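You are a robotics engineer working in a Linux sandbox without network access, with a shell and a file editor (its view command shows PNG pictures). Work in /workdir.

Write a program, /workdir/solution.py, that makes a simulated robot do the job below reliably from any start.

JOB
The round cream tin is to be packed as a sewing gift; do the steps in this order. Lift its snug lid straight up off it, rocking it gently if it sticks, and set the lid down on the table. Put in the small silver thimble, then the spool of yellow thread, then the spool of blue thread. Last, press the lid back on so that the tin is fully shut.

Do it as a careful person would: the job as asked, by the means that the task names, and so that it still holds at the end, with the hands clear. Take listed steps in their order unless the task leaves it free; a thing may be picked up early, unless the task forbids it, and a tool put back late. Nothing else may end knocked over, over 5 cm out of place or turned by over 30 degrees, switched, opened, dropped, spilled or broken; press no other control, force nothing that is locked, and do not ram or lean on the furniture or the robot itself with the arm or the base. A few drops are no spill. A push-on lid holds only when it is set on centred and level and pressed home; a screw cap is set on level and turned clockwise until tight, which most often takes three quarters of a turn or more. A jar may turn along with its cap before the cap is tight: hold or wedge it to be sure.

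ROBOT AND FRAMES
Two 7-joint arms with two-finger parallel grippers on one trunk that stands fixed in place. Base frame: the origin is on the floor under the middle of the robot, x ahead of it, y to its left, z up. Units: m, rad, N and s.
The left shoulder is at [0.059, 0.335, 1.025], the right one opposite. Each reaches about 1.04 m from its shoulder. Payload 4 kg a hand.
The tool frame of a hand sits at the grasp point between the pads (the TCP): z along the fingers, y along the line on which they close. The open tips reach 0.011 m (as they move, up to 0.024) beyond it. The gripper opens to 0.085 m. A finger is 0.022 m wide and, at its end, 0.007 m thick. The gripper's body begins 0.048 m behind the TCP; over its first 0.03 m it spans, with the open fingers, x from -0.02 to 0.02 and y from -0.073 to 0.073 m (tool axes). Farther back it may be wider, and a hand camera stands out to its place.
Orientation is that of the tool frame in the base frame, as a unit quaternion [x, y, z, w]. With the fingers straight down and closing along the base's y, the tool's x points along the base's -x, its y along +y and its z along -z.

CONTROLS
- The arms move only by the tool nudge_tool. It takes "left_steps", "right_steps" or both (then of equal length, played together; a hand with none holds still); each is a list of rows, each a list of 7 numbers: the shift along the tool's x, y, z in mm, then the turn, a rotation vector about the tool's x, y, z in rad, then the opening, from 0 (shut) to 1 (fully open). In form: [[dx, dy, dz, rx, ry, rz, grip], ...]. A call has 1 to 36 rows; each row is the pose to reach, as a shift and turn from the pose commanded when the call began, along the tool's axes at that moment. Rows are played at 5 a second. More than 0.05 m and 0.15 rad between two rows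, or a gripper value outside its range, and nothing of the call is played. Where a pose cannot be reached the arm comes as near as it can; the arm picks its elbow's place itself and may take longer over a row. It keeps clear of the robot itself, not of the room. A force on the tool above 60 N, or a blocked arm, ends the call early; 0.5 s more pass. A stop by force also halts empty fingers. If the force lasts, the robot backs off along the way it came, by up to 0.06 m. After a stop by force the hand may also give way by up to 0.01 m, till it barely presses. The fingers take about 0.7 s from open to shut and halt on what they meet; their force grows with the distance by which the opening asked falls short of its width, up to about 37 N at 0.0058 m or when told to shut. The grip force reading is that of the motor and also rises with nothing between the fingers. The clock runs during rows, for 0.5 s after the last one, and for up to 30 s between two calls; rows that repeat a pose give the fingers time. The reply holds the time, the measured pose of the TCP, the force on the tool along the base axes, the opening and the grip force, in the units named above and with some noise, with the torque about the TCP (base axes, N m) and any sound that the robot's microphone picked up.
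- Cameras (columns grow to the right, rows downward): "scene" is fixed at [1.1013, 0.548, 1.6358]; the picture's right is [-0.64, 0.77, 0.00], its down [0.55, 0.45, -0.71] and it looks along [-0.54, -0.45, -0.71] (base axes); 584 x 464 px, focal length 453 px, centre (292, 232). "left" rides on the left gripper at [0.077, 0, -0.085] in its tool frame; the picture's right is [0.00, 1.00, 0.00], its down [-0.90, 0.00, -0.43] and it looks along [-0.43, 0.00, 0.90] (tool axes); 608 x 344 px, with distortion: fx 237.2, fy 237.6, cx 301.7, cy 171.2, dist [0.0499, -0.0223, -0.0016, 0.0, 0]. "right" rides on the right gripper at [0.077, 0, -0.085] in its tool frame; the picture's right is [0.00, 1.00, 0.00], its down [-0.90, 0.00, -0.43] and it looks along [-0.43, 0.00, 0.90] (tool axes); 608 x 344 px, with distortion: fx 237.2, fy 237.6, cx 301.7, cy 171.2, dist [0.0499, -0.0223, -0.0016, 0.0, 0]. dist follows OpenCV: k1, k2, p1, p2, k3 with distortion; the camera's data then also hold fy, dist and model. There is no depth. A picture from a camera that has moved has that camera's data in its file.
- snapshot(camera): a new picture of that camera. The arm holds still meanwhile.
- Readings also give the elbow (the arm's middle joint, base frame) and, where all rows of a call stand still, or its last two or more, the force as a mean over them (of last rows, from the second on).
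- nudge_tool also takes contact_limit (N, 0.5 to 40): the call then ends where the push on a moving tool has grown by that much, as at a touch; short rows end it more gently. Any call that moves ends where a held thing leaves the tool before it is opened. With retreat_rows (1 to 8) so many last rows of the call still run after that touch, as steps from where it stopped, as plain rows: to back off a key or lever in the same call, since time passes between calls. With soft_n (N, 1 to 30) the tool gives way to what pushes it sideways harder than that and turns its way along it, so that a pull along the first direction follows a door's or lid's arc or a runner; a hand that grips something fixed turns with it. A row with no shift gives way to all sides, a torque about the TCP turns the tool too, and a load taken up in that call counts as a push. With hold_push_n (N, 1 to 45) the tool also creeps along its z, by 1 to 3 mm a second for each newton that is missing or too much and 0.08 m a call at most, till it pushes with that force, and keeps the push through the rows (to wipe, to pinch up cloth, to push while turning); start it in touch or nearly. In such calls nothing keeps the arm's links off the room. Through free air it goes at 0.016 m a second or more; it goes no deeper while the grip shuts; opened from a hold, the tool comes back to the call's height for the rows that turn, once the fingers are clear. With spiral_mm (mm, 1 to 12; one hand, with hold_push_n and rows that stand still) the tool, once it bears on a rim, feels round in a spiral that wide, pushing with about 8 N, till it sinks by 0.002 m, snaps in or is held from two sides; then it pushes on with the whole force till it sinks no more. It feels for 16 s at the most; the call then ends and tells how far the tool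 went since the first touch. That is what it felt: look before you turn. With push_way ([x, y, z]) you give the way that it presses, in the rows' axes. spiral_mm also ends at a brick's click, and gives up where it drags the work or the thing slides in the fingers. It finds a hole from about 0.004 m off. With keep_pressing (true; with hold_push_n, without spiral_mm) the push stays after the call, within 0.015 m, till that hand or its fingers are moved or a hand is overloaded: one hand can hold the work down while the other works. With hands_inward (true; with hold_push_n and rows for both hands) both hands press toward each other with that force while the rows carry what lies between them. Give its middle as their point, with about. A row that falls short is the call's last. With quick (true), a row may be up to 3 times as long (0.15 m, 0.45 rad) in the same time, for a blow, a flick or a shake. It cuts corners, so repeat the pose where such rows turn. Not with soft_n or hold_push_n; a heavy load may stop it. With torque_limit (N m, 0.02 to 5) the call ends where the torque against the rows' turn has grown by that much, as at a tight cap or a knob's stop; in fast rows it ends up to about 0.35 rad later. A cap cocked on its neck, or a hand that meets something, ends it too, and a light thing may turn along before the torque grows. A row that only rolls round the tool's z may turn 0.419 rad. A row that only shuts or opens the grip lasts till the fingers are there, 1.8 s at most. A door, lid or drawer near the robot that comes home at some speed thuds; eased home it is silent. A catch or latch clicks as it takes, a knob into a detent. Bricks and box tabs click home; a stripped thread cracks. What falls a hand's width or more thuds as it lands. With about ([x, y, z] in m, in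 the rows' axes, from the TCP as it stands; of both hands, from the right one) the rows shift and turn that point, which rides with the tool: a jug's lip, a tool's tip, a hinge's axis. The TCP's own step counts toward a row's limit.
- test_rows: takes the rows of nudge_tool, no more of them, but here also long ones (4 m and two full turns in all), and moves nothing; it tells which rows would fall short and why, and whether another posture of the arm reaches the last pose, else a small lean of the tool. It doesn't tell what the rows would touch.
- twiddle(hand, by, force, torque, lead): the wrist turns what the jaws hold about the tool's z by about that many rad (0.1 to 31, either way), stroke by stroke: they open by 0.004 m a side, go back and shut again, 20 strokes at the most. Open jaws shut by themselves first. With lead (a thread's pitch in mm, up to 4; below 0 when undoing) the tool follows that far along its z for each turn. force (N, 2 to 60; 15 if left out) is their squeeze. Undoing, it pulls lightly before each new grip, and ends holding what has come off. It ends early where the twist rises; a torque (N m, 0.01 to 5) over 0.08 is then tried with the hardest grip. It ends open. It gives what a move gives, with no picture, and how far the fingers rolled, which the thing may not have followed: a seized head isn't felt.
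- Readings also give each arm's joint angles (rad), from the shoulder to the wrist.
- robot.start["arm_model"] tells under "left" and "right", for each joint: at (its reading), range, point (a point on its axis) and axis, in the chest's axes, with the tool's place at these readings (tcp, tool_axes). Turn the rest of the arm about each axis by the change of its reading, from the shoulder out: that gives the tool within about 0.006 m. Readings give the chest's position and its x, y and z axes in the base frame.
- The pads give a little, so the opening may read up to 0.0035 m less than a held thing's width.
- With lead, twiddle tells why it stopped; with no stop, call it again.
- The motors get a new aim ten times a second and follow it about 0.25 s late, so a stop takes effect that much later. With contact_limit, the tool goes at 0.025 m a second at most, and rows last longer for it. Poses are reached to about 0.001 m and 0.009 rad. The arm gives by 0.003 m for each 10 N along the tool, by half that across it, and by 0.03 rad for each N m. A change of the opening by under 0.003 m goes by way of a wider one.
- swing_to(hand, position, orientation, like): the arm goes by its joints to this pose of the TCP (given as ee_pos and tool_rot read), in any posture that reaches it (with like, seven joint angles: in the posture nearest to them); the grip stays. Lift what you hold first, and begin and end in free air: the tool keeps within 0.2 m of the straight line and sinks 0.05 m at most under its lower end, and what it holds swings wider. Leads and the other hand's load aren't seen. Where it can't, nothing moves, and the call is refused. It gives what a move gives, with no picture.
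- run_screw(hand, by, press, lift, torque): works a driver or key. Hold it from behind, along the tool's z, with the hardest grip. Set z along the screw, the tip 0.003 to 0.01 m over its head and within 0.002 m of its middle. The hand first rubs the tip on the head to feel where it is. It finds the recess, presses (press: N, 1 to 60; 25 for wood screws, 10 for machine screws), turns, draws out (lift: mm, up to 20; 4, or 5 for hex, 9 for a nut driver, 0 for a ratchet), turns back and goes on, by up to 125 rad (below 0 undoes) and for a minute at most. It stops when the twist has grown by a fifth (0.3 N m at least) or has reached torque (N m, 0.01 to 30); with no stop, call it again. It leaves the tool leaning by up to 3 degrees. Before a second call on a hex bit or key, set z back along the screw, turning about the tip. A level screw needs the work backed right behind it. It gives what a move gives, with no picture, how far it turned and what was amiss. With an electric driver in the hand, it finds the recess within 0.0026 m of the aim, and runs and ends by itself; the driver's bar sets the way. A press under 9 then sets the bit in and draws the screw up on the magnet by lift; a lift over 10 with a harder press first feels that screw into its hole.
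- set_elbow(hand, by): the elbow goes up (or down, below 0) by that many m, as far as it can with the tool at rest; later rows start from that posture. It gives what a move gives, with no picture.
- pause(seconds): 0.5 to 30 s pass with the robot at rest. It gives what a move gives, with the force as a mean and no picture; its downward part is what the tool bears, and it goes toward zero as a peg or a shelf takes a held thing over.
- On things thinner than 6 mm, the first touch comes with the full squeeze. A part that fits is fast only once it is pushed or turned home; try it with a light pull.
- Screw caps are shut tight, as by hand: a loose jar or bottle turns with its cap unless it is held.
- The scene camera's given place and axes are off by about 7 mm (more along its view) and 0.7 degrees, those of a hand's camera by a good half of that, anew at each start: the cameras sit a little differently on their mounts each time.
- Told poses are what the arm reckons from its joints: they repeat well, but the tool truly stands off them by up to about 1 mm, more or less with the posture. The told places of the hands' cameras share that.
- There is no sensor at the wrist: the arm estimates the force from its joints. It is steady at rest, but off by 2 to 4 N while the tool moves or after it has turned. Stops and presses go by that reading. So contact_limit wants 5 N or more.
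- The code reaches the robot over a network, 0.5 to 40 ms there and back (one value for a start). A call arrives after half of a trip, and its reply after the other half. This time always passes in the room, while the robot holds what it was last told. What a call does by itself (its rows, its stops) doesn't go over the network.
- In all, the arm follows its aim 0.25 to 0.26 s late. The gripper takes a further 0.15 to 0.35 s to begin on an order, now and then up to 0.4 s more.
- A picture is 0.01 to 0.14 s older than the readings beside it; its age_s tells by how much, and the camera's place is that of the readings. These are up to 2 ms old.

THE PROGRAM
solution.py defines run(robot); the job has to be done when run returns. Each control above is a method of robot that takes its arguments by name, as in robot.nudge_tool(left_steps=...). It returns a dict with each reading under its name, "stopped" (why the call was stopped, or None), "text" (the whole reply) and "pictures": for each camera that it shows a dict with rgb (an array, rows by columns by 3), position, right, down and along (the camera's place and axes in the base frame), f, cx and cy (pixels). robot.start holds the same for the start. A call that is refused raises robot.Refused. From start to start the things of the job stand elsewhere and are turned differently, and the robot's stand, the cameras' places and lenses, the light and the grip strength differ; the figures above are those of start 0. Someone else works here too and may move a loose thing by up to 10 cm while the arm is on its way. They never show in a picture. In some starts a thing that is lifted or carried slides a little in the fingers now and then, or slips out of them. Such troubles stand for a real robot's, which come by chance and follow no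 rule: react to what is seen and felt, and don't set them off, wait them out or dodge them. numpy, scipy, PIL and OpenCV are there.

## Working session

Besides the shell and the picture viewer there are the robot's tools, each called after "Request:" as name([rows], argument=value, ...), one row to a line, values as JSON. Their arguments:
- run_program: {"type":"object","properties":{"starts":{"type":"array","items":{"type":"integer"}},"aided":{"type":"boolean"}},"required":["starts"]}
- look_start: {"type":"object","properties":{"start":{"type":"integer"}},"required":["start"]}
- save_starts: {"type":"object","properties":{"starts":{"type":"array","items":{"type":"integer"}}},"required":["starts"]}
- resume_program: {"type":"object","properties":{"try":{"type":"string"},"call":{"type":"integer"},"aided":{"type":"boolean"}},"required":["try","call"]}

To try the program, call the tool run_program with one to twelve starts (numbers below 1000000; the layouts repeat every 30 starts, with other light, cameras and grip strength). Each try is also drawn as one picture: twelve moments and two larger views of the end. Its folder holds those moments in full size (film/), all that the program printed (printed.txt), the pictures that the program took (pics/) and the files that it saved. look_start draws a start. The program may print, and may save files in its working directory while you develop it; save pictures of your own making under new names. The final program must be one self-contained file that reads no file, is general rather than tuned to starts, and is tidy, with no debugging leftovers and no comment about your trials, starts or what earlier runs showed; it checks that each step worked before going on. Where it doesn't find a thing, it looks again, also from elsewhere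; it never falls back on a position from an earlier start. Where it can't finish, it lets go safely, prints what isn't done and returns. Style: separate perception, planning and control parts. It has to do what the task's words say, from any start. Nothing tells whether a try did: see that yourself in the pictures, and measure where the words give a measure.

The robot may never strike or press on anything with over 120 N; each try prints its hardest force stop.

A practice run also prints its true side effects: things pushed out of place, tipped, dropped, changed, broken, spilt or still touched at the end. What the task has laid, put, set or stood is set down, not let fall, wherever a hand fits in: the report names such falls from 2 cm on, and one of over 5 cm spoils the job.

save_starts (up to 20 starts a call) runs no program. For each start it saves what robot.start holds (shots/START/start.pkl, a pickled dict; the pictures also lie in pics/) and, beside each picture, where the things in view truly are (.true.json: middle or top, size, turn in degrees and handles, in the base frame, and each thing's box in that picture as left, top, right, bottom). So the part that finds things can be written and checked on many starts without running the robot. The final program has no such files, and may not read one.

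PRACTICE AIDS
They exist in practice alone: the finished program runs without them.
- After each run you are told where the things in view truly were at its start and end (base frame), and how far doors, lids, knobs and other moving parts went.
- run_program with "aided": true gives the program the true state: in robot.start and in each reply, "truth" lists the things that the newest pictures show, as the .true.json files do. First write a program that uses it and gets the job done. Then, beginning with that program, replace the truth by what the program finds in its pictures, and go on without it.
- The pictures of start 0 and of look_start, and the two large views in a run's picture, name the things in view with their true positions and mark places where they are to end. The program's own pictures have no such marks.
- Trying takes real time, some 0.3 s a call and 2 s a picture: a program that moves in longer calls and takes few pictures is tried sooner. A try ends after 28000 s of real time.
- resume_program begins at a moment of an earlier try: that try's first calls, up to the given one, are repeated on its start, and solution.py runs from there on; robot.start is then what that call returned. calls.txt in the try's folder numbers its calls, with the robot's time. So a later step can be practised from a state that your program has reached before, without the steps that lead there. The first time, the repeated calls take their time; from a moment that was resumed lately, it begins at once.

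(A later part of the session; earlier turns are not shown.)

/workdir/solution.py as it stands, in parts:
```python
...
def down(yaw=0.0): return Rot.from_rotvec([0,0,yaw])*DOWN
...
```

View /workdir/v/m.png

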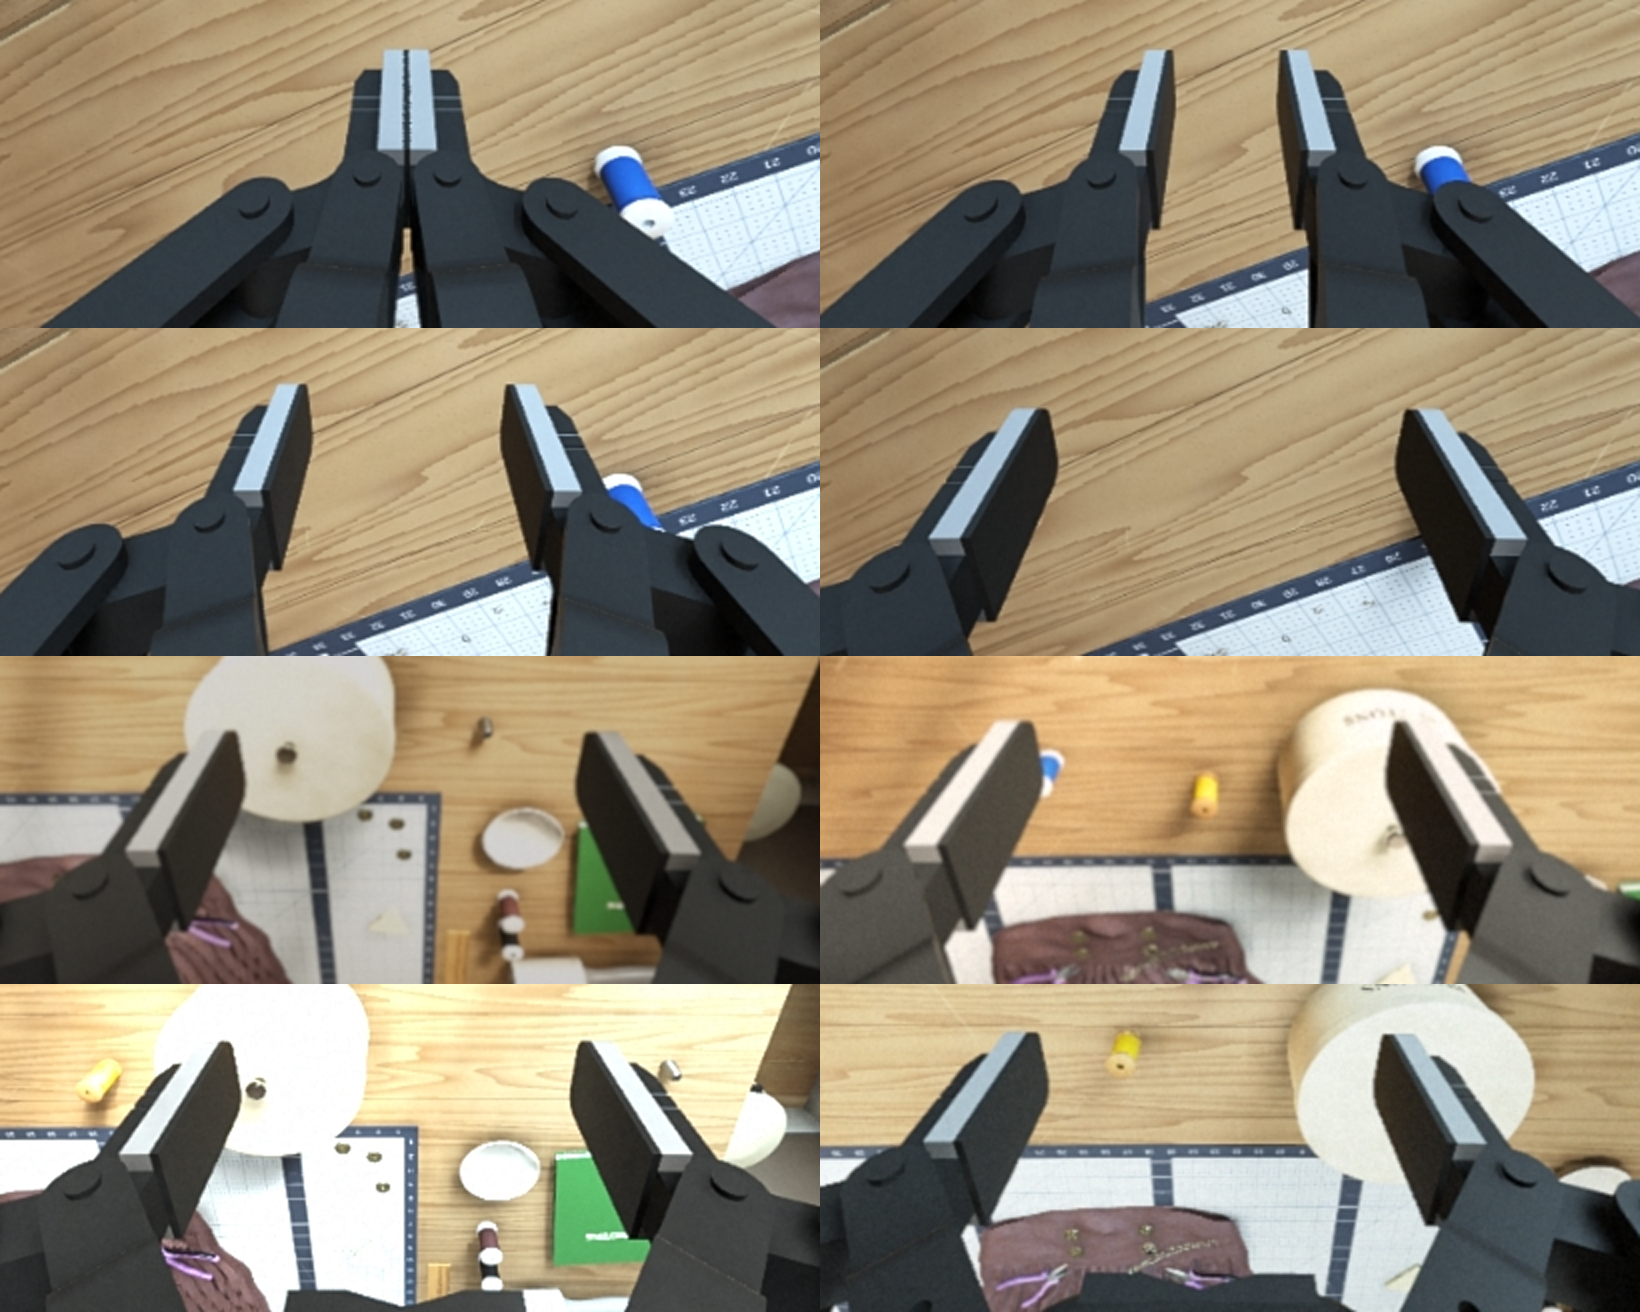

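```bash
cd /workdir; mkdir -p src; cat > src/00_common.py <<'E'
"""Pack the sewing tin: lid off, thimble and two spools in, lid pressed home."""

from typing import NamedTuple, Optional

import cv2
import numpy as np
from scipy import ndimage
from scipy.optimize import least_squares, minimize
from scipy.spatial.transform import Rotation

# =============================================================================
# Dimensions (m, rad)
# =============================================================================

UP = np.array([0.0, 0.0, 1.0])
TABLE_Z = 0.78

TIN_RADIUS = 0.098
TIN_RIM_Z = TABLE_Z + 0.085
TIN_FLOOR_Z = TABLE_Z + 0.004
BUTTON_RADIUS = 0.011
BUTTON_HEIGHT = 0.004

# A lid's place is the middle of its lower edge; its heights count from there.
LID_RADIUS = 0.101
LID_HOME_Z = TABLE_Z + 0.071
LID_HEIGHT = 0.018
KNOB_RADIUS = 0.011
KNOB_WAIST = 0.029
KNOB_TOP = 0.034

SIDES = ("left", "right")
SHOULDER = {"left": np.array([0.06, 0.333, 1.025]), "right": np.array([0.06, -0.333, 1.025])}
ARM_LENGTH = 0.724          # shoulder to wrist, the elbow still slightly bent
HAND_LENGTH = 0.3235        # wrist to pinch point
PINCH_DEPTH = 0.014         # TCP to pinch point
TIP_DEPTH = 0.010           # pinch point to finger tips
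FINGER_HALF_WIDTH = 0.011
FULL_OPENING = 0.085


class Kind(NamedTuple):
    """A small round thing that goes into the tin."""
    name: str
    radius: float
    length: float
    grip_height: float


THIMBLE = Kind("thimble", 0.009, 0.022, 0.014)
YELLOW_SPOOL = Kind("yellow spool", 0.014, 0.043, 0.020)
BLUE_SPOOL = Kind("blue spool", 0.014, 0.043, 0.020)
PACKING_ORDER = (THIMBLE, YELLOW_SPOOL, BLUE_SPOOL)


class Item(NamedTuple):
    """Where such a thing rests: the point under its middle and, if it lies, the way it points."""
    kind: Kind
    foot: np.ndarray
    heading: Optional[float] = None


def at_height(place, z):
    return np.array([place[0], place[1], z], float)


def flat_distance(a, b):
    gap = np.asarray(a)[..., :2] - np.asarray(b)[..., :2]
    return np.hypot(gap[..., 0], gap[..., 1])


def tip_reach(opening):
    """How far the finger tips stand beyond the TCP at this opening."""
    return np.sqrt(0.057 ** 2 - (opening / 2 - 0.006) ** 2) - 0.033

E
cat > src/20_planning.py <<'E'

# =============================================================================
# Planning
# =============================================================================

FINGERS_DOWN = Rotation.from_quat([0.0, 1.0, 0.0, 0.0])
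TWIST_SIGN = {"left": 1.0, "right": -1.0}
TWIST_MARGIN = np.radians(12)
TWISTS = np.radians(np.arange(15, 271, 15))
PITCHES = np.radians([0, 7, -7, 14, -14, -21, -28, -35])
AMPLE_ROOM = 0.014
CARRY_Z = TIN_RIM_Z + 0.040


class Pose(NamedTuple):
    """A hand's pinch point, its turn about the vertical, and its lean about the closing line."""
    point: np.ndarray
    yaw: float
    pitch: float = 0.0

    def at(self, point):
        return self._replace(point=np.asarray(point, float))

    def at_z(self, z):
        return self.at(at_height(self.point, z))

    def raised(self, by):
        return self.at(self.point + by * UP)


class Obstacle(NamedTuple):
    """An upright cylinder, solid or only its wall."""
    centre: np.ndarray
    radius: float
    top: float
    hollow: bool = False

    def distance(self, points):
        across = flat_distance(points, self.centre) - self.radius
        if self.hollow:
            across = np.abs(across) - 0.002
        above = points[..., 2] - self.top
        outside = np.hypot(np.maximum(across, 0), np.maximum(above, 0))
        return outside + np.minimum(np.maximum(across, above), 0)


def tin_obstacles(tin):
    return [Obstacle(tin, TIN_RADIUS - 0.002, TIN_RIM_Z, hollow=True)]


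def lid_obstacles(lid):
    return [Obstacle(lid, LID_RADIUS, lid[2] + LID_HEIGHT), Obstacle(lid, KNOB_RADIUS, lid[2] + KNOB_TOP)]


def item_obstacles(item):
    kind = item.kind
    if item.heading is None:
        return [Obstacle(item.foot, kind.radius, item.foot[2] + kind.length)]
    along = kind.length / 4 * np.array([np.cos(item.heading), np.sin(item.heading), 0.0])
    return [Obstacle(item.foot + end * along, 1.2 * kind.radius, item.foot[2] + 2 * kind.radius)
            for end in (-1, 1)]


def hand_rotation(yaw, pitch):
    yaw, pitch = np.broadcast_arrays(yaw, pitch)
    return Rotation.from_euler("ZY", np.stack([yaw, -pitch], axis=-1)) * FINGERS_DOWN


def bearing(side, point):
    way = np.asarray(point)[..., :2] - SHOULDER[side][:2]
    return np.arctan2(way[..., 1], way[..., 0])


def yaw_for(side, point, twist):
    """The wrist's range lies to one side of the arm's own bearing; twist counts into it."""
    return bearing(side, point) + TWIST_SIGN[side] * twist


def twist_of(side, point, yaw):
    return (TWIST_SIGN[side] * (yaw - bearing(side, point))) % (2 * np.pi)


def within_reach(side, point, rotation):
    wrist = point - rotation.apply(HAND_LENGTH * UP)
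    return np.linalg.norm(wrist - SHOULDER[side], axis=-1) <= ARM_LENGTH


def tool_frame(side, pose):
    """TCP and rotation for a pose; beyond the arm's reach the hand leans out as little as will do."""
    way = bearing(side, pose.point)
    leans = np.radians(np.arange(0, 50, 0.25))[:, None] * [np.sin(way), -np.cos(way), 0.0]
    rotations = Rotation.from_rotvec(leans) * hand_rotation(pose.yaw, pose.pitch)
    reaches = within_reach(side, pose.point, rotations)
    rotation = rotations[int(np.argmax(reaches)) if reaches.any() else -1]
    return pose.point - rotation.apply(PINCH_DEPTH * UP), rotation


def hand_spheres(opening):
    """Spheres (x, y, z, radius) that wrap the hand, in tool axes from the pinch point."""
    gap, tip = opening / 2, tip_reach(opening) - PINCH_DEPTH
    quarter = [(0.007, gap + 0.004, tip - 0.004, 0.0045), (0.003, gap + 0.007, tip - 0.015, 0.009),
               (0.003, gap + 0.007, tip - 0.027, 0.009), (0.003, gap + 0.007, tip - 0.039, 0.009),
               (0.006, gap + 0.010, tip - 0.053, 0.014), (0.003, gap + 0.028, tip - 0.057, 0.012),
               (0.003, 0.75 * gap + 0.036, tip - 0.070, 0.012), (0.003, 0.5 * gap + 0.045, tip - 0.084, 0.012),
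               (0.003, 0.064, -0.100, 0.012), (0.000, 0.020, -0.082, 0.021)]
    fingers = [(sx * x, sy * y, z, r) for x, y, z, r in quarter for sx in (-1, 1) for sy in (-1, 1)]
    body, plug, camera = (0, 0, -0.135, 0.047), (-0.045, 0, -0.135, 0.022), (0.083, 0, -0.112, 0.024)
    return np.array(fingers + [body, plug, camera])


def placed_spheres(points, rotations, opening):
    spheres = hand_spheres(opening)
    centres = np.einsum("nij,sj->nsi", rotations.as_matrix(), spheres[:, :3])
    return centres + np.reshape(points, (-1, 1, 3)), spheres[:, 3]


def hand_room(points, rotations, opening, obstacles):
    """The least gap between the hand and the obstacles at each pose, capped at what is ample."""
    centres, radii = placed_spheres(points, rotations, opening)
    room = np.full(len(centres), AMPLE_ROOM)
    for obstacle in obstacles:
        room = np.minimum(room, (obstacle.distance(centres) - radii).min(axis=1))
    return room


def lowest_pinch(pitch):
    """The pinch point's height over a surface when the finger tips just touch it."""
    return TIP_DEPTH * np.cos(pitch) + FINGER_HALF_WIDTH * abs(np.sin(pitch))


def grip_height(item, pitch):
    wanted = item.kind.grip_height if item.heading is None else item.kind.radius
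    return max(wanted, lowest_pinch(pitch) + 0.003)


def approach_opening(kind):
    return 2 * kind.radius + 0.020


def release_opening(kind):
    return 2 * kind.radius + 0.009


def best_grasp(side, item, pitch, obstacles):
    """The roomiest grasp of an item at one pitch, as (merit, pose)."""
    if item.heading is None:
        twists = TWISTS
    else:
        twists = twist_of(side, item.foot, item.heading + np.array([0, np.pi]))
        twists = np.clip(twists, TWIST_MARGIN, 2 * np.pi - TWIST_MARGIN)
    point = item.foot + grip_height(item, pitch) * UP
    yaws = yaw_for(side, point, twists)
    rotations = hand_rotation(yaws, pitch)
    merit = hand_room(point, rotations, approach_opening(item.kind), obstacles) - 0.0005 * twists
    merit[~within_reach(side, point + 0.05 * UP, rotations)] = -np.inf
    best = int(np.argmax(merit))
    return merit[best], Pose(point, yaws[best], pitch)


class SlotTable:
    """For spots on the tin's floor and turns of the hand: the room there is to set one item down."""

    def __init__(self, side, item, pitch, spots, obstacles):
        self.item, self.pitch, self.spots = item, pitch, spots
        self.radius = item.kind.radius if item.heading is None else 0.6 * item.kind.length
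        self.points = np.repeat(spots, len(TWISTS), axis=0) + grip_height(item, pitch) * UP
        twists = np.tile(TWISTS, len(spots))
        self.yaws = yaw_for(side, self.points, twists)
        self.rotations = hand_rotation(self.yaws, pitch)
        room = hand_room(self.points, self.rotations, release_opening(item.kind), obstacles)
        over_rim = self.points * [1, 1, 0] + TIN_RIM_Z * UP
        room[~within_reach(side, over_rim, self.rotations)] = -np.inf
        self.room = (room - 0.0003 * twists).reshape(len(spots), -1)
        for obstacle in obstacles:
            gap = obstacle.distance(spots) - self.radius
            self.room = np.minimum(self.room, gap[:, None])

    def room_beside(self, earlier):
        """Room by [the earlier item's spot, this one's spot, twist]."""
        centres, radii = placed_spheres(self.points, self.rotations, release_opening(self.item.kind))
        top = TIN_FLOOR_Z + earlier.item.kind.length
        low = (centres[..., 2] - radii).min(axis=0) < top + AMPLE_ROOM
        rooms = []
        for spot in self.spots:
            neighbour = Obstacle(spot, earlier.radius, top)
            fingers = (neighbour.distance(centres[:, low]) - radii[low]).min(axis=1).reshape(self.room.shape)
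            rooms.append(np.minimum(fingers, (neighbour.distance(self.spots) - self.radius)[:, None]))
        return np.array(rooms, np.float32)

    def pose(self, spot):
        index = spot * len(TWISTS) + int(np.argmax(self.room[spot]))
        return Pose(self.points[index], self.yaws[index], self.pitch)


def floor_spots(tin):
    steps = np.arange(-0.054, 0.055, 0.009)
    return np.array([(tin[0] + x, tin[1] + y, TIN_FLOOR_Z) for x in steps for y in steps if np.hypot(x, y) < 0.055])


def plan_grasp(item, tin, obstacles, sides=SIDES):
    """The arm and grasp with which an item can both be taken and be set down in the tin, or None."""
    best_merit, best = -0.004, None
    for side in sides:
        for pitch in PITCHES:
            toll = 0.01 * abs(pitch) + 0.01 * abs(item.foot[1] - SHOULDER[side][1])
            merit, grasp = best_grasp(side, item, pitch, obstacles)
            if merit - toll > best_merit:
                slots = SlotTable(side, item, pitch, floor_spots(tin), tin_obstacles(tin))
                merit = min(merit, np.sort(slots.room.max(axis=1))[len(slots.spots) // 3] + 0.006)
                if merit - toll > best_merit:
                    best_merit, best = merit - toll, (side, grasp)
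    return best


def plan_slot(side, item, pitch, tin, obstacles, later):
    """The pose in which to set a held item down so that those to come, (side, item, pitch), fit too."""
    spots = floor_spots(tin)
    gaps = np.min([obstacle.distance(spots) for obstacle in obstacles], axis=0)
    spots = spots[np.argsort(-gaps)[:60]]
    tables = [SlotTable(*job, spots, obstacles) for job in [(side, item, pitch)] + list(later)]

    def along(values, *axes):
        return np.expand_dims(values, [axis for axis in range(len(tables)) if axis not in axes])

    merit = 0.0
    for turn, table in enumerate(tables):
        room = along(table.room.astype(np.float32), turn)
        for before in range(turn):
            room = np.minimum(room, along(table.room_beside(tables[before]), before, turn))
        merit = merit - np.exp(-np.maximum(room.max(axis=-1), -0.02 if turn else -0.1) / 0.003)
    return tables[0].pose(np.unravel_index(np.argmax(merit), merit.shape)[0])


def knob_grasp(side, lid, pitch):
    height = max(KNOB_WAIST, LID_HEIGHT + lowest_pinch(pitch) + 0.0015)
    return Pose(lid + height * UP, yaw_for(side, lid, TWISTS[0]), pitch)


def knob_pitch(side, places):
    """The least pitch with which this arm can carry the lid level over all these places, or None."""
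    for pitch in np.radians(np.arange(0, 31, 3)):
        grasps = [knob_grasp(side, at_height(place, LID_CARRY_Z + 0.01), pitch) for place in places]
        if all(within_reach(side, grasp.point, hand_rotation(grasp.yaw, pitch)) for grasp in grasps):
            return pitch
    return None


LID_CARRY_Z = TIN_RIM_Z + 0.022


def plan_parking(spots, margins, tin, items, sides=SIDES):
    """The arm and the spot of bare table for the lid, well clear of the tin and the items, or None."""
    room = np.minimum(margins, flat_distance(spots, tin) - LID_RADIUS - TIN_RADIUS - 0.015)
    for item in items:
        room = np.minimum(room, flat_distance(spots, item.foot) - LID_RADIUS - 0.035)
    options = []
    for side in sides:
        stretch = np.maximum(flat_distance(spots, SHOULDER[side]) - 0.66, 0)
        merit = np.minimum(room, 0.03) - 0.02 * flat_distance(spots, tin) - 0.3 * stretch
        merit[room < 0] = -np.inf
        if len(merit) and np.isfinite(merit.max()):
            spot = spots[np.argmax(merit)]
            pitch = knob_pitch(side, [tin, spot])
            if pitch is not None:
                options.append((merit.max() - 0.05 * pitch, side, spot))
    return max(options, key=lambda option: option[0])[1:] if options else None

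E
cat > src/30_control.py <<'E'

# =============================================================================
# Control
# =============================================================================

ROW_TIME = 0.2
MAX_ROWS = 36
FAST, STEADY, SLOW, CREEP = 0.22, 0.15, 0.06, 0.015
TURN_SPEED = 0.65
TOUCH_FORCE = 6.0


class Rig:
    """The robot and its latest readings."""

    def __init__(self, robot):
        self.robot = robot
        self.reading = robot.start
        self.sounds = []

    def nudge(self, **arguments):
        self.reading = self.robot.nudge_tool(**arguments)
        self.sounds += [line for line in self.reading["text"].splitlines() if line.startswith("heard")]
        return self.reading["stopped"]

    def heard(self, sound):
        return any(sound in line for line in self.sounds)

    def picture(self, camera):
        return self.robot.snapshot(camera=camera)["pictures"][camera]


class Hand:
    """Moves one hand through poses. Rows count from the commanded pose, so that is tracked here."""

    def __init__(self, rig, side):
        self.rig, self.side = rig, side
        self.aim = (self.tcp, self.rotation)
        self.grip = min(self.opening / FULL_OPENING, 1.0)
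        camera_way = self.rotation.apply([-1.0, 0.0, 0.0])
        twist = twist_of(side, self.point, np.arctan2(camera_way[1], camera_way[0]))
        self.pose = Pose(self.point, yaw_for(side, self.point, (twist + 1.0) % (2 * np.pi) - 1.0))

    def read(self, name):
        return self.rig.reading[f"{self.side}_{name}"]

    @property
    def tcp(self):
        return np.array(self.read("ee_pos"))

    @property
    def rotation(self):
        return Rotation.from_quat(self.read("tool_rot"))

    @property
    def point(self):
        return self.tcp + self.rotation.apply(PINCH_DEPTH * UP)

    @property
    def opening(self):
        return self.read("opening")

    @property
    def upward_force(self):
        return self.read("force")[2]

    def path_to(self, goal, speed, eased):
        start = self.pose
        swing = abs(goal.yaw - start.yaw) + abs(goal.pitch - start.pitch)
        count = max(np.linalg.norm(goal.point - start.point) / speed, swing / TURN_SPEED) / ROW_TIME
        count = int(np.ceil(count + 1e-6)) + 2 * eased
        while True:
            rows = np.arange(count)
            pace = np.minimum(np.minimum(rows + 0.7, count - rows - 0.3), 2.4) if eased else np.ones(count)
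            path = [Pose(*(a + share * (b - a) for a, b in zip(start, goal))) for share in np.cumsum(pace) / pace.sum()]
            frames = [self.aim] + [tool_frame(self.side, pose) for pose in path]
            if count > 200 or all(np.linalg.norm(b[0] - a[0]) < 0.048 and (a[1].inv() * b[1]).magnitude() < 0.145
                                  for a, b in zip(frames, frames[1:])):
                return path
            count += 1

    def play(self, path, **options):
        """Play one call's worth of poses; False if it was stopped on the way."""
        origin, back = self.aim[0], self.aim[1].inv()
        frames = [tool_frame(self.side, pose) for pose in path]
        rows = [np.r_[1000 * back.apply(tcp - origin), (back * rotation).as_rotvec(), self.grip].tolist()
                for tcp, rotation in frames]
        if not self.rig.nudge(**{f"{self.side}_steps": rows}, **options):
            self.aim, self.pose = frames[-1], path[-1]
            return True
        misses = [np.linalg.norm(tcp - self.tcp) + 0.1 * (rotation.inv() * self.rotation).magnitude()
                  for tcp, rotation in frames]
        nearest = int(np.argmin(misses))
        turning = (back * frames[-1][1]).magnitude() > 0.01
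        self.aim = (self.tcp, self.rotation if turning else frames[-1][1])
        self.pose = path[nearest].at(self.point)
        return False

    def move(self, goal, speed=FAST, opening=None):
        """Go straight to a pose; False if something stopped the hand."""
        if opening is not None:
            self.grip = opening / FULL_OPENING
        path = self.path_to(goal, speed, eased=True)
        return all(self.play(path[first:first + MAX_ROWS]) for first in range(0, len(path), MAX_ROWS))

    def feel(self, goal, speed=CREEP, force=TOUCH_FORCE):
        """Creep toward a pose; True if the hand met something before it got there."""
        path = self.path_to(goal, speed, eased=False)
        return not all(self.play(path[first:first + MAX_ROWS], contact_limit=force)
                       for first in range(0, len(path), MAX_ROWS))

    def set_fingers(self, opening):
        self.grip = opening / FULL_OPENING
        self.rig.nudge(**{f"{self.side}_steps": [[0.0] * 6 + [self.grip]]})

    def rest(self):
        """Stand still for a moment, which gives a steady force reading."""
        self.rig.nudge(**{f"{self.side}_steps": [[0.0] * 6 + [self.grip]] * 3})

E
cat > dev/logger.py <<'E'

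import json as _json, sys as _sys, time as _time
class _Logged:
    def __init__(s,robot):
        s._r=robot; s.start=robot.start; s.Refused=robot.Refused; s.log=[]; s.last=robot.start; s.truth=robot.start.get('truth',[]); s.n=0; s.known={}; s.cpu=_time.process_time()
        s.note(robot.start,'start',None)
    def where(s):
        f=_sys._getframe(2); names=[]
        while f and f.f_code.co_name not in('run','_run'):
            if f.f_code.co_name not in ('nudge','play','<genexpr>','picture','call','<listcomp>','<dictcomp>','follow','look','note'): names.append(f.f_code.co_name)
            f=f.f_back
        return '<'.join(names[:3])
    def note(s,r,name,cam):
        s.log.append(dict(n=s.n,call=name,cam=cam,tag=s.where(),truth=r.get('truth'),reading={k:v for k,v in s.last.items() if k.startswith(('left_','right_','time'))}))
    def __getattr__(s,name):
        def call(**kw):
            cpu=_time.process_time()-s.cpu
            r=getattr(s._r,name)(**kw); s.n+=1
            s.truth=r.get('truth',s.truth)
            if 'time' in r:
                s.last=r
                ch=''
                for t in r.get('truth',[]):
                    if t['name'] in('lid','button tin','thimble','thread spool','button'):
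                        key=(t['name'],tuple(t['centre']),t.get('tilt'))
                        if key not in s.known: s.known[key]=1; ch+=' %s%s/%s'%(t['name'].split()[-1],t['centre'],t.get('tilt'))
                for k in ('left','right'):
                    if k+'_steps' in kw:
                        extra=[x for x in r['text'].split('\n') if not x.startswith(('left_','right_','left joints','right joints','chest','time','stopped'))]
                        print('  #%d'%s.n,r['time'],('cpu%.1f'%cpu if cpu>0.5 else ''),s.where(),k[0].upper(),r[k+'_ee_pos'],'F',r[k+'_force'],'o',r[k+'_opening'],'q7',r[k+'_joint angles'][6],(r['stopped'] or '').replace('the force on the tool changed by as much as was asked','TOUCH').split(';')[0],extra or '',ch)
            elif name=='snapshot':
                s.note(r,name,kw['camera']); print('  #%d'%s.n,('cpu%.1f'%cpu if cpu>0.5 else ''),'snap',len(s.log)-1,kw['camera'],s.log[-1]['tag'])
            s.cpu=_time.process_time()
            return r
        return call
_run=run
def run(robot):
    r=_Logged(robot)
    try: _run(r)
    finally: _json.dump(r.log,open('log.json','w'))
E
cat > dev/aided_job.py <<'E'
def run(robot):
    rig=Rig(robot); H={s:Hand(rig,s) for s in SIDES}
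    def T(name): return [t for t in robot.truth if t['name']==name]
    def foot(t): return at_height(t['centre'],t['foot_top_z'][0])
    sp=T('thread spool')
    pos={THIMBLE:foot(T('thimble')[0]),YELLOW_SPOOL:foot(sp[0]),BLUE_SPOOL:foot(sp[1])}
    def locate(kind):
        c=T('thimble' if kind is THIMBLE else 'thread spool')
        c=[t for t in c if all(flat_distance(t['centre'],pos[k])>0.006 for k in pos if k is not kind)]
        if not c: return Item(kind,pos[kind])
        t=min(c,key=lambda t:flat_distance(t['centre'],pos[kind]))
        if flat_distance(t['centre'],pos[kind])>0.003: print('MOVED',kind.name,pos[kind],t)
        pos[kind]=foot(t)
        return Item(kind,pos[kind])
    state={'tin':foot(T('button tin')[0])}; state['lid']=at_height(state['tin'],LID_HOME_Z)
    def upd(k,n):
        if T(n):
            f=foot(T(n)[0])
            if flat_distance(f,state[k])>0.003: print('MOVED',k,state[k],f)
            state[k]=f
        return state[k]
    tin=lambda:upd('tin','button tin'); lid=lambda:upd('lid','lid')
    t0=tin()
    rest={s:Pose(np.array([t0[0]-0.12,t0[1]+{'left':0.33,'right':-0.38}[s],1.03]),0,0.25) for s in SIDES}
    rest={s:p._replace(yaw=TWIST_SIGN[s]*max(0,TWIST_SIGN[s]*yaw_for(s,p.point,TWIST_MARGIN))) for s,p in rest.items()}
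    for s in SIDES: H[s].move(rest[s]); 
    for c in ('left','right','scene'): rig.picture(c)
    items=[locate(k) for k in PACKING_ORDER]
    gx,gy=np.meshgrid(np.arange(-0.1,0.1,0.01),np.arange(-0.9,0.5,0.01)); gx=gx.ravel();gy=gy.ravel()
    margins=np.min([gx+0.17,0.14-gx,0.55-gy],axis=0)-LID_RADIUS
    side,spot=plan_parking(np.c_[gx+t0[0],gy+t0[1],gx*0+TABLE_Z],margins,tin(),items)
    pitch=knob_pitch(side,[tin(),spot]); print('park',side,spot,pitch)
    def use(s):
        o=H['left' if s=='right' else 'right']
        if np.linalg.norm(o.pose.point-rest[o.side].point)>0.01: o.move(rest[o.side]); rig.picture(o.side)
        return H[s]
    def other(h): return 'left' if h.side=='right' else 'right'
    def take_lid(h):
        for i in range(3):
            g=knob_grasp(h.side,lid(),pitch)
            h.move(g.at_z(max(g.point[2]+0.06,CARRY_Z+0.01)),opening=0.06); rig.picture(h.side)
            g=knob_grasp(h.side,lid(),pitch)
            h.move(g.raised(0.02),STEADY,opening=0.04); rig.picture(h.side)
            if flat_distance(g.point,lid())<0.003: break
        h.move(g,SLOW); h.set_fingers(0); rig.picture(h.side)
        h.move(g.raised(0.02),CREEP); rig.picture(other(h))
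        return g.point[2]-state['lid'][2]
    h=use(side); hg=take_lid(h)
    h.move(h.pose.at_z(LID_CARRY_Z+hg),SLOW); rig.picture(h.side);rig.picture('scene')
    g=knob_grasp(side,spot,pitch)
    h.move(g.at_z(LID_CARRY_Z+hg),STEADY); rig.picture(h.side)
    if h.opening<0.005: print('LOST lid'); rig.picture('scene'); h.move(h.pose.raised(0.06),opening=0.085);rig.picture(h.side); return
    h.move(g.raised(0.012),SLOW); h.feel(g.raised(-0.008)); h.set_fingers(0.045); state['lid']=spot
    h.move(g.at_z(CARRY_Z),STEADY); rig.picture(h.side); rig.picture('scene')
    packed=[]
    for n,kind in enumerate(PACKING_ORDER):
        def obst(k): return tin_obstacles(tin())+lid_obstacles(lid())+[o for j in PACKING_ORDER if j is not k for o in item_obstacles(Item(j,pos[j]))]
        s,g=plan_grasp(locate(kind),tin(),obst(kind)); h=use(s)
        print('grasp',kind.name,s,g)
        for i in range(3):
            h.move(g.at_z(CARRY_Z),opening=0.06); rig.picture(s)
            s,g=plan_grasp(locate(kind),tin(),obst(kind),[s])
            h.move(g.at_z(CARRY_Z))
            h.move(g.at_z(TABLE_Z+kind.length+0.02),STEADY,opening=approach_opening(kind)); rig.picture(s)
            if flat_distance(g.point,locate(kind).foot)<0.003: break
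            h.move(g.at_z(CARRY_Z))
        h.move(g,SLOW); rig.picture(s); h.set_fingers(0); rig.picture(s)
        h.move(g.at_z(CARRY_Z),STEADY); rig.picture(s)
        buttons=[Obstacle(tin()+[x,y,0],0.011,0.788) for x,y in ((0.01,0.05),(-0.035,0.04),(0.045,0.03),(0.055,-0.01),(0.03,-0.05))]
        later=[]
        for k in PACKING_ORDER[n+1:]:
            s2,g2=plan_grasp(Item(k,pos[k]),tin(),obst(k)); later.append((s2,Item(k,pos[k]),g2.pitch))
        slot=plan_slot(s,Item(kind,pos[kind]),g.pitch,tin(),tin_obstacles(tin())+buttons+packed,later); print('slot',slot.point-tin(),slot)
        if h.opening>0.005: h.move(slot.at_z(CARRY_Z),STEADY); rig.picture(s)
        print('BUTTONS',[np.round(np.array(t['centre'])-tin(),3)[:2].tolist() for t in T('button')])
        if h.opening>0.005: h.move(slot.raised(0.01),SLOW)
        if h.opening<0.005:
            print('LOST',kind.name); rig.picture('scene'); h.move(h.pose.at_z(0.95),opening=0.085);rig.picture(s);h.move(rest[s]);rig.picture(s); locate(kind); continue
        h.feel(slot.raised(-0.006)); h.set_fingers(release_opening(kind)); pos[kind]=at_height(slot.point,TIN_FLOOR_Z); rig.picture(s)
        h.move(slot.at_z(TIN_RIM_Z),SLOW);rig.picture(s); h.move(slot.at(at_height(tin(),0.93)),opening=0.06); rig.picture(s)
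        packed+=item_obstacles(locate(kind))
    h=use(side)
    h.move(knob_grasp(side,at_height(tin(),LID_CARRY_Z+0.01),pitch),opening=0.085); rig.picture(side); rig.picture('scene')
    hg=take_lid(h)
    h.move(h.pose.at_z(LID_CARRY_Z+hg),STEADY); rig.picture(h.side)
    g=knob_grasp(side,at_height(tin(),LID_HOME_Z),pitch)
    h.move(g.at_z(LID_CARRY_Z+hg),STEADY); rig.picture(other(h));rig.picture('scene'); rig.picture(h.side)
    if h.opening<0.005: print('LOST lid'); rig.picture('scene'); h.move(h.pose.raised(0.06),opening=0.085);rig.picture(h.side); return
    off=at_height(np.array(T('lid')[0]['centre'])-h.point,0); print('off',off,T('lid'))
    g=knob_grasp(side,at_height(tin(),LID_HOME_Z)-off,pitch)
    h.move(g.raised(0.022),SLOW); h.feel(g.raised(-0.004)); h.rest()
    if h.point[2]<g.point[2]+0.004: h.feel(g.raised(-0.012),force=15); h.rest()
    rig.picture(side)
    h.move(h.pose.at(h.point),SLOW); h.set_fingers(0.05); h.move(g.raised(0.06),STEADY); rig.picture(side); rig.picture(other(h))
    print('SOUNDS',rig.sounds)
E
cat src/00_common.py src/20_planning.py src/30_control.py dev/aided_job.py dev/logger.py > solution.py; python -c "
import solution as S,numpy as np,time
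tin=np.array([0.69,-0.15,0.78]);t=time.time()
it=S.Item(S.THIMBLE,np.array([0.639,0.311,0.78]));s,g=S.plan_grasp(it,tin,S.tin_obstacles(tin));print(s,g,time.time()-t)
b=[S.Obstacle(tin+[x,y,0],0.011,0.788) for x,y in ((0.01,0.05),(-0.035,0.04),(0.045,0.03),(0.055,-0.01),(0.03,-0.05))]
sp=S.Item(S.BLUE_SPOOL,tin)
p=S.plan_slot(s,it,g.pitch,tin,S.tin_obstacles(tin)+b,[('right',sp,0),('right',sp,0)]);print(p.point-tin,p,time.time()-t)
"
```

```text
right Pose(point=array([0.639     , 0.311     , 0.79699366]), yaw=np.float64(-2.303096451371756), pitch=np.float64(-0.4886921905584123)) 0.12189316749572754
[ 0.         -0.027       0.02099366] Pose(point=array([ 0.69      , -0.177     ,  0.80099366]), yaw=np.float64(-4.20785307816777), pitch=np.float64(-0.4886921905584123)) 0.2924215793609619
```

Request:
run_program(starts=[1,22], aided=true)

```text
start 1: the program ran to its end; ended at 138 s after 121 calls; force stops 0; side effects: none; picture: runs/007_start1/film.png
truly, at the start (base frame, m): button tin middle [0.64, 0.05, 0.822], turned -90.0 degrees; thimble middle [0.691, 0.253, 0.791], turned -64.0 degrees; thread spool middle [0.547, -0.31, 0.801], turned 80.0 degrees; thread spool middle [0.614, -0.261, 0.801], turned 91.0 degrees; lid middle [0.64, 0.05, 0.868], turned -90.0 degrees
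truly, at the end (base frame, m): button tin middle [0.639, 0.05, 0.822], turned -90.0 degrees; lid middle [0.639, 0.051, 0.867], turned -90.0 degrees; spare crest button middle [0.815, 0.11, 0.785], turned 40.0 degrees; spare crest button middle [0.83, 0.15, 0.785], turned -70.0 degrees; spare crest button middle [0.885, 0.16, 0.785], turned -150.0 degrees; white dish middle [0.84, 0.31, 0.79], turned -90.0 degrees; sewn crest button middle [0.92, -0.211, 0.786], turned -89.0 degrees; marking chalk middle [1.023, 0.133, 0.786], turned -70.0 degrees; fine brass chain middle [0.968, -0.188, 0.788]; sewn crest button middle [0.955, -0.21, 0.786], turned -58.0 degrees; thread spool middle [0.97, 0.305, 0.801], turned -90.0 degrees; chain-nose pliers middle [1.014, -0.136, 0.788], turned -103.0 degrees
truly, parts that move: chain-nose pliers grip turns from 21 (shut) to 0 (open) degrees: 20.8 at the start, 20.8 to 20.8 on the way, 20.8 at the end
ht use
  #93 109.7  move L [0.6398, 0.0503, 0.9393] F [-1.4, 1.7, -1.0] o 0.0852 q7 2.82   
  #94  snap 42 left 
  #95  snap 43 scene 
  #96 113.1  move<take_lid L [0.6099, 0.3996, 0.9286] F [-0.4, -0.7, -0.9] o 0.0605 q7 2.852   
  #97  snap 44 left take_lid
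  #98 114.8  move<take_lid L [0.6101, 0.3995, 0.8433] F [-0.9, -0.2, -1.4] o 0.0403 q7 2.854   
  #99  snap 45 left take_lid
  #100 116.3  move<take_lid L [0.6102, 0.3998, 0.8229] F [-0.2, 0.0, 0.8] o 0.0403 q7 2.85   
  #101 117.6  set_fingers<take_lid L [0.6103, 0.3998, 0.8228] F [-0.6, 1.9, -0.5] o 0.0209 q7 2.85   
  #102  snap 46 left take_lid
  #103 120.8  move<take_lid L [0.6091, 0.4004, 0.8428] F [-1.9, 0.1, -1.1] o 0.0209 q7 2.848    lid[0.609, 0.401, 0.817]/0
  #104  snap 47 right take_lid
  #105 122.3  move L [0.6098, 0.4005, 0.9304] F [-1.0, 0.7, -1.9] o 0.0209 q7 2.861    lid[0.61, 0.401, 0.905]/0
  #106  snap 48 left 
  #107 125.8  move L [0.6394, 0.0504, 0.9296] F [0.7, -0.2, -3.0] o 0.0209 q7 2.81    lid[0.64, 0.05, 0.903]/0
  #108  snap 49 right 
  #109  snap 50 scene 
  #110  snap 51 left 
off [ 0.00062789 -0.00040266  0.        ] [{'name': 'lid', 'centre': [0.64, 0.05, 0.903], 'size': [0.202, 0.202, 0.034], 'yaw': -90.0, 'tilt': 0, 'foot_top_z': [0.886, 0.92], 'handles': [[0.64, 0.05, 0.916]]}]
  #111 127.3  move L [0.6391, 0.0507, 0.9148] F [0.8, -0.2, -2.7] o 0.0209 q7 2.819    lid[0.639, 0.051, 0.889]/0
  #112 129.8  feel L [0.6396, 0.0502, 0.895] F [-0.5, -0.1, 1.0] o 0.0209 q7 2.813 stopped in row 9 (left hand): TOUCH   lid[0.64, 0.05, 0.869]/0
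  #113 130.9  rest L [0.6392, 0.0504, 0.895] F [1.7, -1.6, -0.4] o 0.0209 q7 2.813    lid[0.639, 0.05, 0.869]/0
  #114 132.8  feel L [0.6394, 0.05, 0.894] F [1.3, -1.9, 1.1] o 0.0209 q7 2.81 stopped in row 5 (left hand): TOUCH ['heard: snap']  thimble[0.622, 0.06, 0.795]/0
  #115 133.9  rest L [0.6391, 0.0502, 0.8933] F [-0.5, 0.5, -0.3] o 0.0209 q7 2.812  ['heard: pop']  tin[0.639, 0.05, 0.822]/0 spool[0.649, 0.031, 0.805]/0 lid[0.639, 0.05, 0.867]/0 button[0.604, 0.09, 0.786]/0 button[0.694, 0.04, 0.786]/0
  #116  snap 52 left 
  #117 135.1  move L [0.6386, 0.0506, 0.8933] F [1.4, 1.2, 0.6] o 0.0209 q7 2.81    lid[0.639, 0.051, 0.867]/0
  #118 136.4  set_fingers L [0.6386, 0.0506, 0.8933] F [-0.7, 2.6, 2.2] o 0.0499 q7 2.81  ['heard: snap'] 
  #119 137.9  move L [0.6392, 0.0507, 0.9544] F [-1.0, -0.2, 1.7] o 0.0499 q7 2.82   
  #120  snap 53 left 
  #121  snap 54 right 
SOUNDS ['heard: pop', 'heard: snap', 'heard: pop', 'heard: snap']

start 22: the program crashed; ended at 57 s after 56 calls; force stops 0; side effects: none; picture: runs/007_start22/film.png
truly, at the start (base frame, m): button tin middle [0.69, -0.15, 0.822], turned -90.0 degrees; thimble middle [0.639, 0.311, 0.791], turned -89.0 degrees; thread spool middle [0.679, -0.308, 0.801], turned 13.0 degrees; thread spool middle [0.736, -0.303, 0.801], turned 147.0 degrees; lid middle [0.69, -0.15, 0.868], turned -90.0 degrees
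truly, at the end (base frame, m): button tin middle [0.69, -0.15, 0.822], turned -90.0 degrees; thimble middle [0.639, 0.311, 0.791], turned -89.0 degrees; thread spool middle [0.679, -0.308, 0.801], turned 13.0 degrees; thread spool middle [0.736, -0.303, 0.801], turned 147.0 degrees; white dish middle [0.89, 0.11, 0.79], turned -90.0 degrees; button middle [0.7, -0.101, 0.786], turned -90.0 degrees; button middle [0.655, -0.111, 0.786], turned 42.0 degrees; button middle [0.735, -0.121, 0.786], turned -57.0 degrees; spare crest button middle [0.88, -0.05, 0.785], turned -70.0 degrees; notebook middle [0.97, 0.27, 0.786], turned -84.0 degrees; spare crest button middle [0.865, -0.09, 0.785], turned 40.0 degrees; button middle [0.745, -0.161, 0.786], turned -24.0 degrees; spare crest button middle [0.935, -0.04, 0.785], turned -150.0 degrees
truly, parts that move: chain-nose pliers grip turns from 21 (shut) to 0 (open) degrees: 20.8 at the start, 20.8 to 20.8 on the way, 20.8 at the end; chain-nose pliers grip turns from 17 (shut) to 0 (open) degrees: 17 at the start, 17 to 17 on the way, 17 at the end
   
  #45 45.1  move R [0.6649, 0.2136, 1.0117] F [0.4, -0.6, 1.2] o 0.0483 q7 0.394   
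  #46  snap 22 right 
  #47 47.3  move R [0.6722, 0.2304, 0.9729] F [0.0, -0.8, -0.9] o 0.0483 q7 0.391   
  #48  snap 23 right 
  #49 49.0  set_fingers R [0.6722, 0.2304, 0.973] F [0.0, -0.9, -1.1] o 0.0 q7 0.391   
  #50  snap 24 right 
  #51 51.1  move R [0.6538, 0.1886, 1.0669] F [0.9, 0.5, -1.5] o 0.0 q7 0.396   
  #52  snap 25 right 
slot [0.009 0.    0.024] Pose(point=array([ 0.699, -0.15 ,  0.804]), yaw=np.float64(0.017120233928765494), pitch=np.float64(0.0))
BUTTONS [[-0.035, 0.039], [0.01, 0.049], [0.045, 0.029]]
LOST yellow spool
  #53  snap 26 scene 
  #54 53.0  move R [0.6474, 0.1731, 1.0506] F [0.4, 0.9, -2.0] o 0.0851 q7 0.387 stopped in row 4 (right hand): the arm was blocked (hand on the other arm) ['stops so far: 1'] 
  #55  snap 27 right 
Traceback (most recent call last):
  File "solution.py", line 595, in run
    try: _run(r)
         ~~~~^^^
  File "solution.py", line 539, in run
    print('LOST',kind.name); rig.picture('scene'); h.move(h.pose.at_z(0.95),opening=0.085);rig.picture(s);h.move(rest[s]);rig.picture(s); locate(kind); continue
                                                                                                          ~~~~~~^^^^^^^^^
  File "solution.py", line 446, in move
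    return all(self.play(path[first:first + MAX_ROWS]) for first in range(0, len(path), MAX_ROWS))
  File "solution.py", line 446, in <genexpr>
    return all(self.play(path[first:first + MAX_ROWS]) for first in range(0, len(path), MAX_ROWS))
               ~~~~~~~~~^^^^^^^^^^^^^^^^^^^^^^^^^^^^^^
  File "solution.py", line 430, in play
    if not self.rig.nudge(**{f"{self.side}_steps": rows}, **options):
           ~~~~~~~~~~~~~~^^^^^^^^^^^^^^^^^^^^^^^^^^^^^^^^^^^^^^^^^^^
  File "solution.py", line 364, in nudge
    self.reading = self.robot.nudge_tool(**arguments)
                   ~~~~~~~~~~~~~~~~~~~~~^^^^^^^^^^^^^
  File "solution.py", line 574, in call
    r=getattr(s._r,name)(**kw); s.n+=1
Refused: row 1 steps farther than a row can; nothing moved
```

```bash
cd /workdir; grep -v snap runs/007_start22/printed.txt | cut -c1-220 | sed -n 12,32p; python -c "
import solution as S,numpy as np,time
np.set_printoptions(precision=4,suppress=True,linewidth=200)
tin=np.array([0.69,-0.15,0.78]);t=time.time()
it=S.Item(S.THIMBLE,np.array([0.639,0.311,0.78]))
for p in S.PITCHES:
  sl=S.SlotTable('left',it,p,S.floor_spots(tin),S.tin_obstacles(tin));print(np.degrees(p).round(),S.best_grasp('left',it,p,[])[0],np.sort(sl.room.max(axis=1))[::12])
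"
```

```text
  #21 23.7  feel R [0.69, -0.4799, 0.8236] F [-0.3, 2.6, 0.2] o 0.0203 q7 2.48 stopped in row 7 (right hand): TOUCH   lid[0.69, -0.48, 0.797]/0
  #22 25.1  set_fingers R [0.6897, -0.4804, 0.8233] F [-0.6, 1.2, -0.5] o 0.0451 q7 2.485    lid[0.69, -0.481, 0.797]/0
  #23 26.8  move R [0.6897, -0.4807, 0.9199] F [0.5, 0.6, -2.3] o 0.0451 q7 2.559   
grasp thimble right Pose(point=array([0.639     , 0.311     , 0.79699366]), yaw=np.float64(-2.303096451371756), pitch=np.float64(-0.4886921905584123))
  #26 31.9  move R [0.6446, 0.1927, 0.9172] F [-1.4, 0.4, 0.1] o 0.0605 q7 0.253  ['right hand out of reach, approached as far as the arm can: row 18 (row 18: the arm would meet the other arm; short by 0.029 m and 0.07 r
  #28 33.8  move R [0.6436, 0.1938, 0.9172] F [-0.5, 0.3, 0.0] o 0.0605 q7 0.25   
  #29 35.0  move R [0.6435, 0.1939, 0.916] F [-0.2, -0.3, 0.6] o 0.0384 q7 0.239  ['right hand out of reach, approached as far as the arm can: row 1 (row 1: the arm would meet the other arm; short by 0.007 m and 0.0 rad)
  #31 35.9  move R [0.6436, 0.1939, 0.916] F [-0.1, -0.2, 0.6] o 0.0384 q7 0.239  ['right hand out of reach, approached as far as the arm can: row 2 (row 2: the arm would meet the other arm; short by 0.008 m and 0.0 rad)
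  #33 37.3  set_fingers R [0.6436, 0.1939, 0.916] F [-0.1, -0.2, 0.6] o 0.0 q7 0.239   
  #35 39.0  move R [0.6501, 0.1965, 1.0209] F [4.5, -0.9, -5.4] o 0.0 q7 0.323   
slot [ 0.         -0.027       0.02099366] Pose(point=array([ 0.69      , -0.177     ,  0.80099366]), yaw=np.float64(-4.20785307816777), pitch=np.float64(-0.4886921905584123))
BUTTONS [[0.01, 0.049], [-0.035, 0.039], [0.045, 0.029], [0.055, -0.011]]
LOST thimble
  #38 40.6  move R [0.6521, 0.2004, 1.054] F [5.4, -2.6, -9.6] o 0.0845 q7 0.363   
  #40 41.5  move R [0.6494, 0.1902, 1.0546] F [7.6, 7.4, -9.7] o 0.084 q7 0.4  ['right hand out of reach, approached as far as the arm can: row 2 (row 2: joint 4 at its end (1 is at the shoulder); short by 0.029 m and 0.
grasp yellow spool right Pose(point=array([ 0.679, -0.308,  0.8  ]), yaw=np.float64(-2.315828706314196), pitch=np.float64(0.0))
  #42 42.5  move R [0.6547, 0.1924, 1.0621] F [-2.5, 2.4, -9.6] o 0.0595 q7 0.379  ['right hand out of reach, approached as far as the arm can: row 2 (row 2: joint 4 at its end (1 is at the shoulder); short by 0.012 m an
  #44 43.6  move R [0.6552, 0.1927, 1.0628] F [-2.8, 2.0, -10.7] o 0.0592 q7 0.379   
  #45 45.1  move R [0.6649, 0.2136, 1.0117] F [0.4, -0.6, 1.2] o 0.0483 q7 0.394   
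  #47 47.3  move R [0.6722, 0.2304, 0.9729] F [0.0, -0.8, -0.9] o 0.0483 q7 0.391   
  #49 49.0  set_fingers R [0.6722, 0.2304, 0.973] F [0.0, -0.9, -1.1] o 0.0 q7 0.391   
0.0 0.013869100306100425 [-inf -inf -inf -inf -inf -inf -inf -inf -inf -inf -inf]
7.0 0.013869100306100425 [   -inf    -inf    -inf    -inf    -inf    -inf    -inf    -inf    -inf    -inf -0.0024]
-7.0 0.013869100306100425 [   -inf    -inf    -inf    -inf    -inf    -inf    -inf    -inf    -inf    -inf -0.0018]
14.0 0.013869100306100425 [   -inf    -inf    -inf    -inf    -inf    -inf    -inf -0.0127 -0.0059  0.0006  0.0135]
-14.0 0.013869100306100425 [   -inf    -inf    -inf    -inf    -inf    -inf -0.0143 -0.0069 -0.0025  0.0021  0.0131]
-21.0 0.013869100306100425 [   -inf    -inf -0.012  -0.0093 -0.0077 -0.0047 -0.      0.004   0.0094  0.0131  0.0133]
-28.0 0.013738200612200852 [-0.0133 -0.0123 -0.0108 -0.0067 -0.0006  0.0067  0.011   0.0128  0.013   0.0132  0.0133]
-35.0 0.013476401224401701 [-0.0169 -0.0133 -0.0124 -0.0041 -0.0013 -0.0003  0.0006  0.0023  0.0046  0.0103  0.0133]
```

```bash
cd /workdir; python - <<'E'
import re
p='src/20_planning.py';s=open(p).read()
s=s.replace("toll = 0.01 * abs(pitch) + 0.01 * abs(item.foot[1] - SHOULDER[side][1])","toll = 0.01 * abs(pitch) + 0.1 * max(TWIST_SIGN[side] * (tin[1] - item.foot[1]), 0)")
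s=s.replace("np.sort(slots.room.max(axis=1))[len(slots.spots) // 3] + 0.006)","np.sort(slots.room.max(axis=1))[-len(slots.spots) // 4] + 0.004)")
open(p,'w').write(s)
p='src/30_control.py';s=open(p).read()
s=s.replace('''        return self.reading["stopped"]
''','''        return bool(self.reading["stopped"]) or "out of reach" in self.reading["text"]
''')
s=s.replace("turning = (back * frames[-1][1]).magnitude() > 0.01","turning = (back * frames[-1][1]).magnitude() > 0.01 or (back * self.rotation).magnitude() > 0.03")
open(p,'w').write(s)
p='dev/aided_job.py';s=open(p).read()
s=s.replace("""h.feel(g.raised(-0.004)); h.rest()
    if h.point[2]<g.point[2]+0.004: h.feel(g.raised(-0.012),force=15); h.rest()
    rig.picture(side)
    h.move(h.pose.at(h.point),SLOW); h.set_fingers(0.05); h.move""","""h.feel(g.raised(0.001)); rig.picture(side); h.set_fingers(0.036)
    if h.point[2]<g.point[2]+0.006: h.feel(g.raised(-0.025),force=22)
    rig.picture(side)
    h.move""")
open(p,'w').write(s)
E
cat src/00_common.py src/20_planning.py src/30_control.py dev/aided_job.py dev/logger.py > solution.py
python - <<'E'
s=open('/workdir/dev/logger.py').read()
s=s.replace("print('  #%d'","_dbg('  #%d'")
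s=s.replace("class _Logged:","""import builtins as _b
_lines=[]
def _dbg(*a): _lines.append(' '.join(str(x) for x in a))
def print(*a): _dbg(*a); _b.print(*a)
class _Logged:""")
s=s.replace("finally: _json.dump(r.log,open('log.json','w'))","finally: _json.dump(r.log,open('log.json','w')); open('trace.txt','w').write('\\n'.join(_lines)+'\\n')")
open('/workdir/dev/logger.py','w').write(s)
s=open('/workdir/dev/aided_job.py').read()
for k in ('park','grasp','slot','BUTTONS','off'): s=s.replace("print('%s'"%k,"_dbg('%s'"%k)
open('/workdir/dev/aided_job.py','w').write(s)
E
cat src/00_common.py src/20_planning.py src/30_control.py dev/aided_job.py dev/logger.py > solution.py; ls runs/007_start1
```

```text
calls.txt
film
film.png
log.json
pics
printed.txt
solution.py
```

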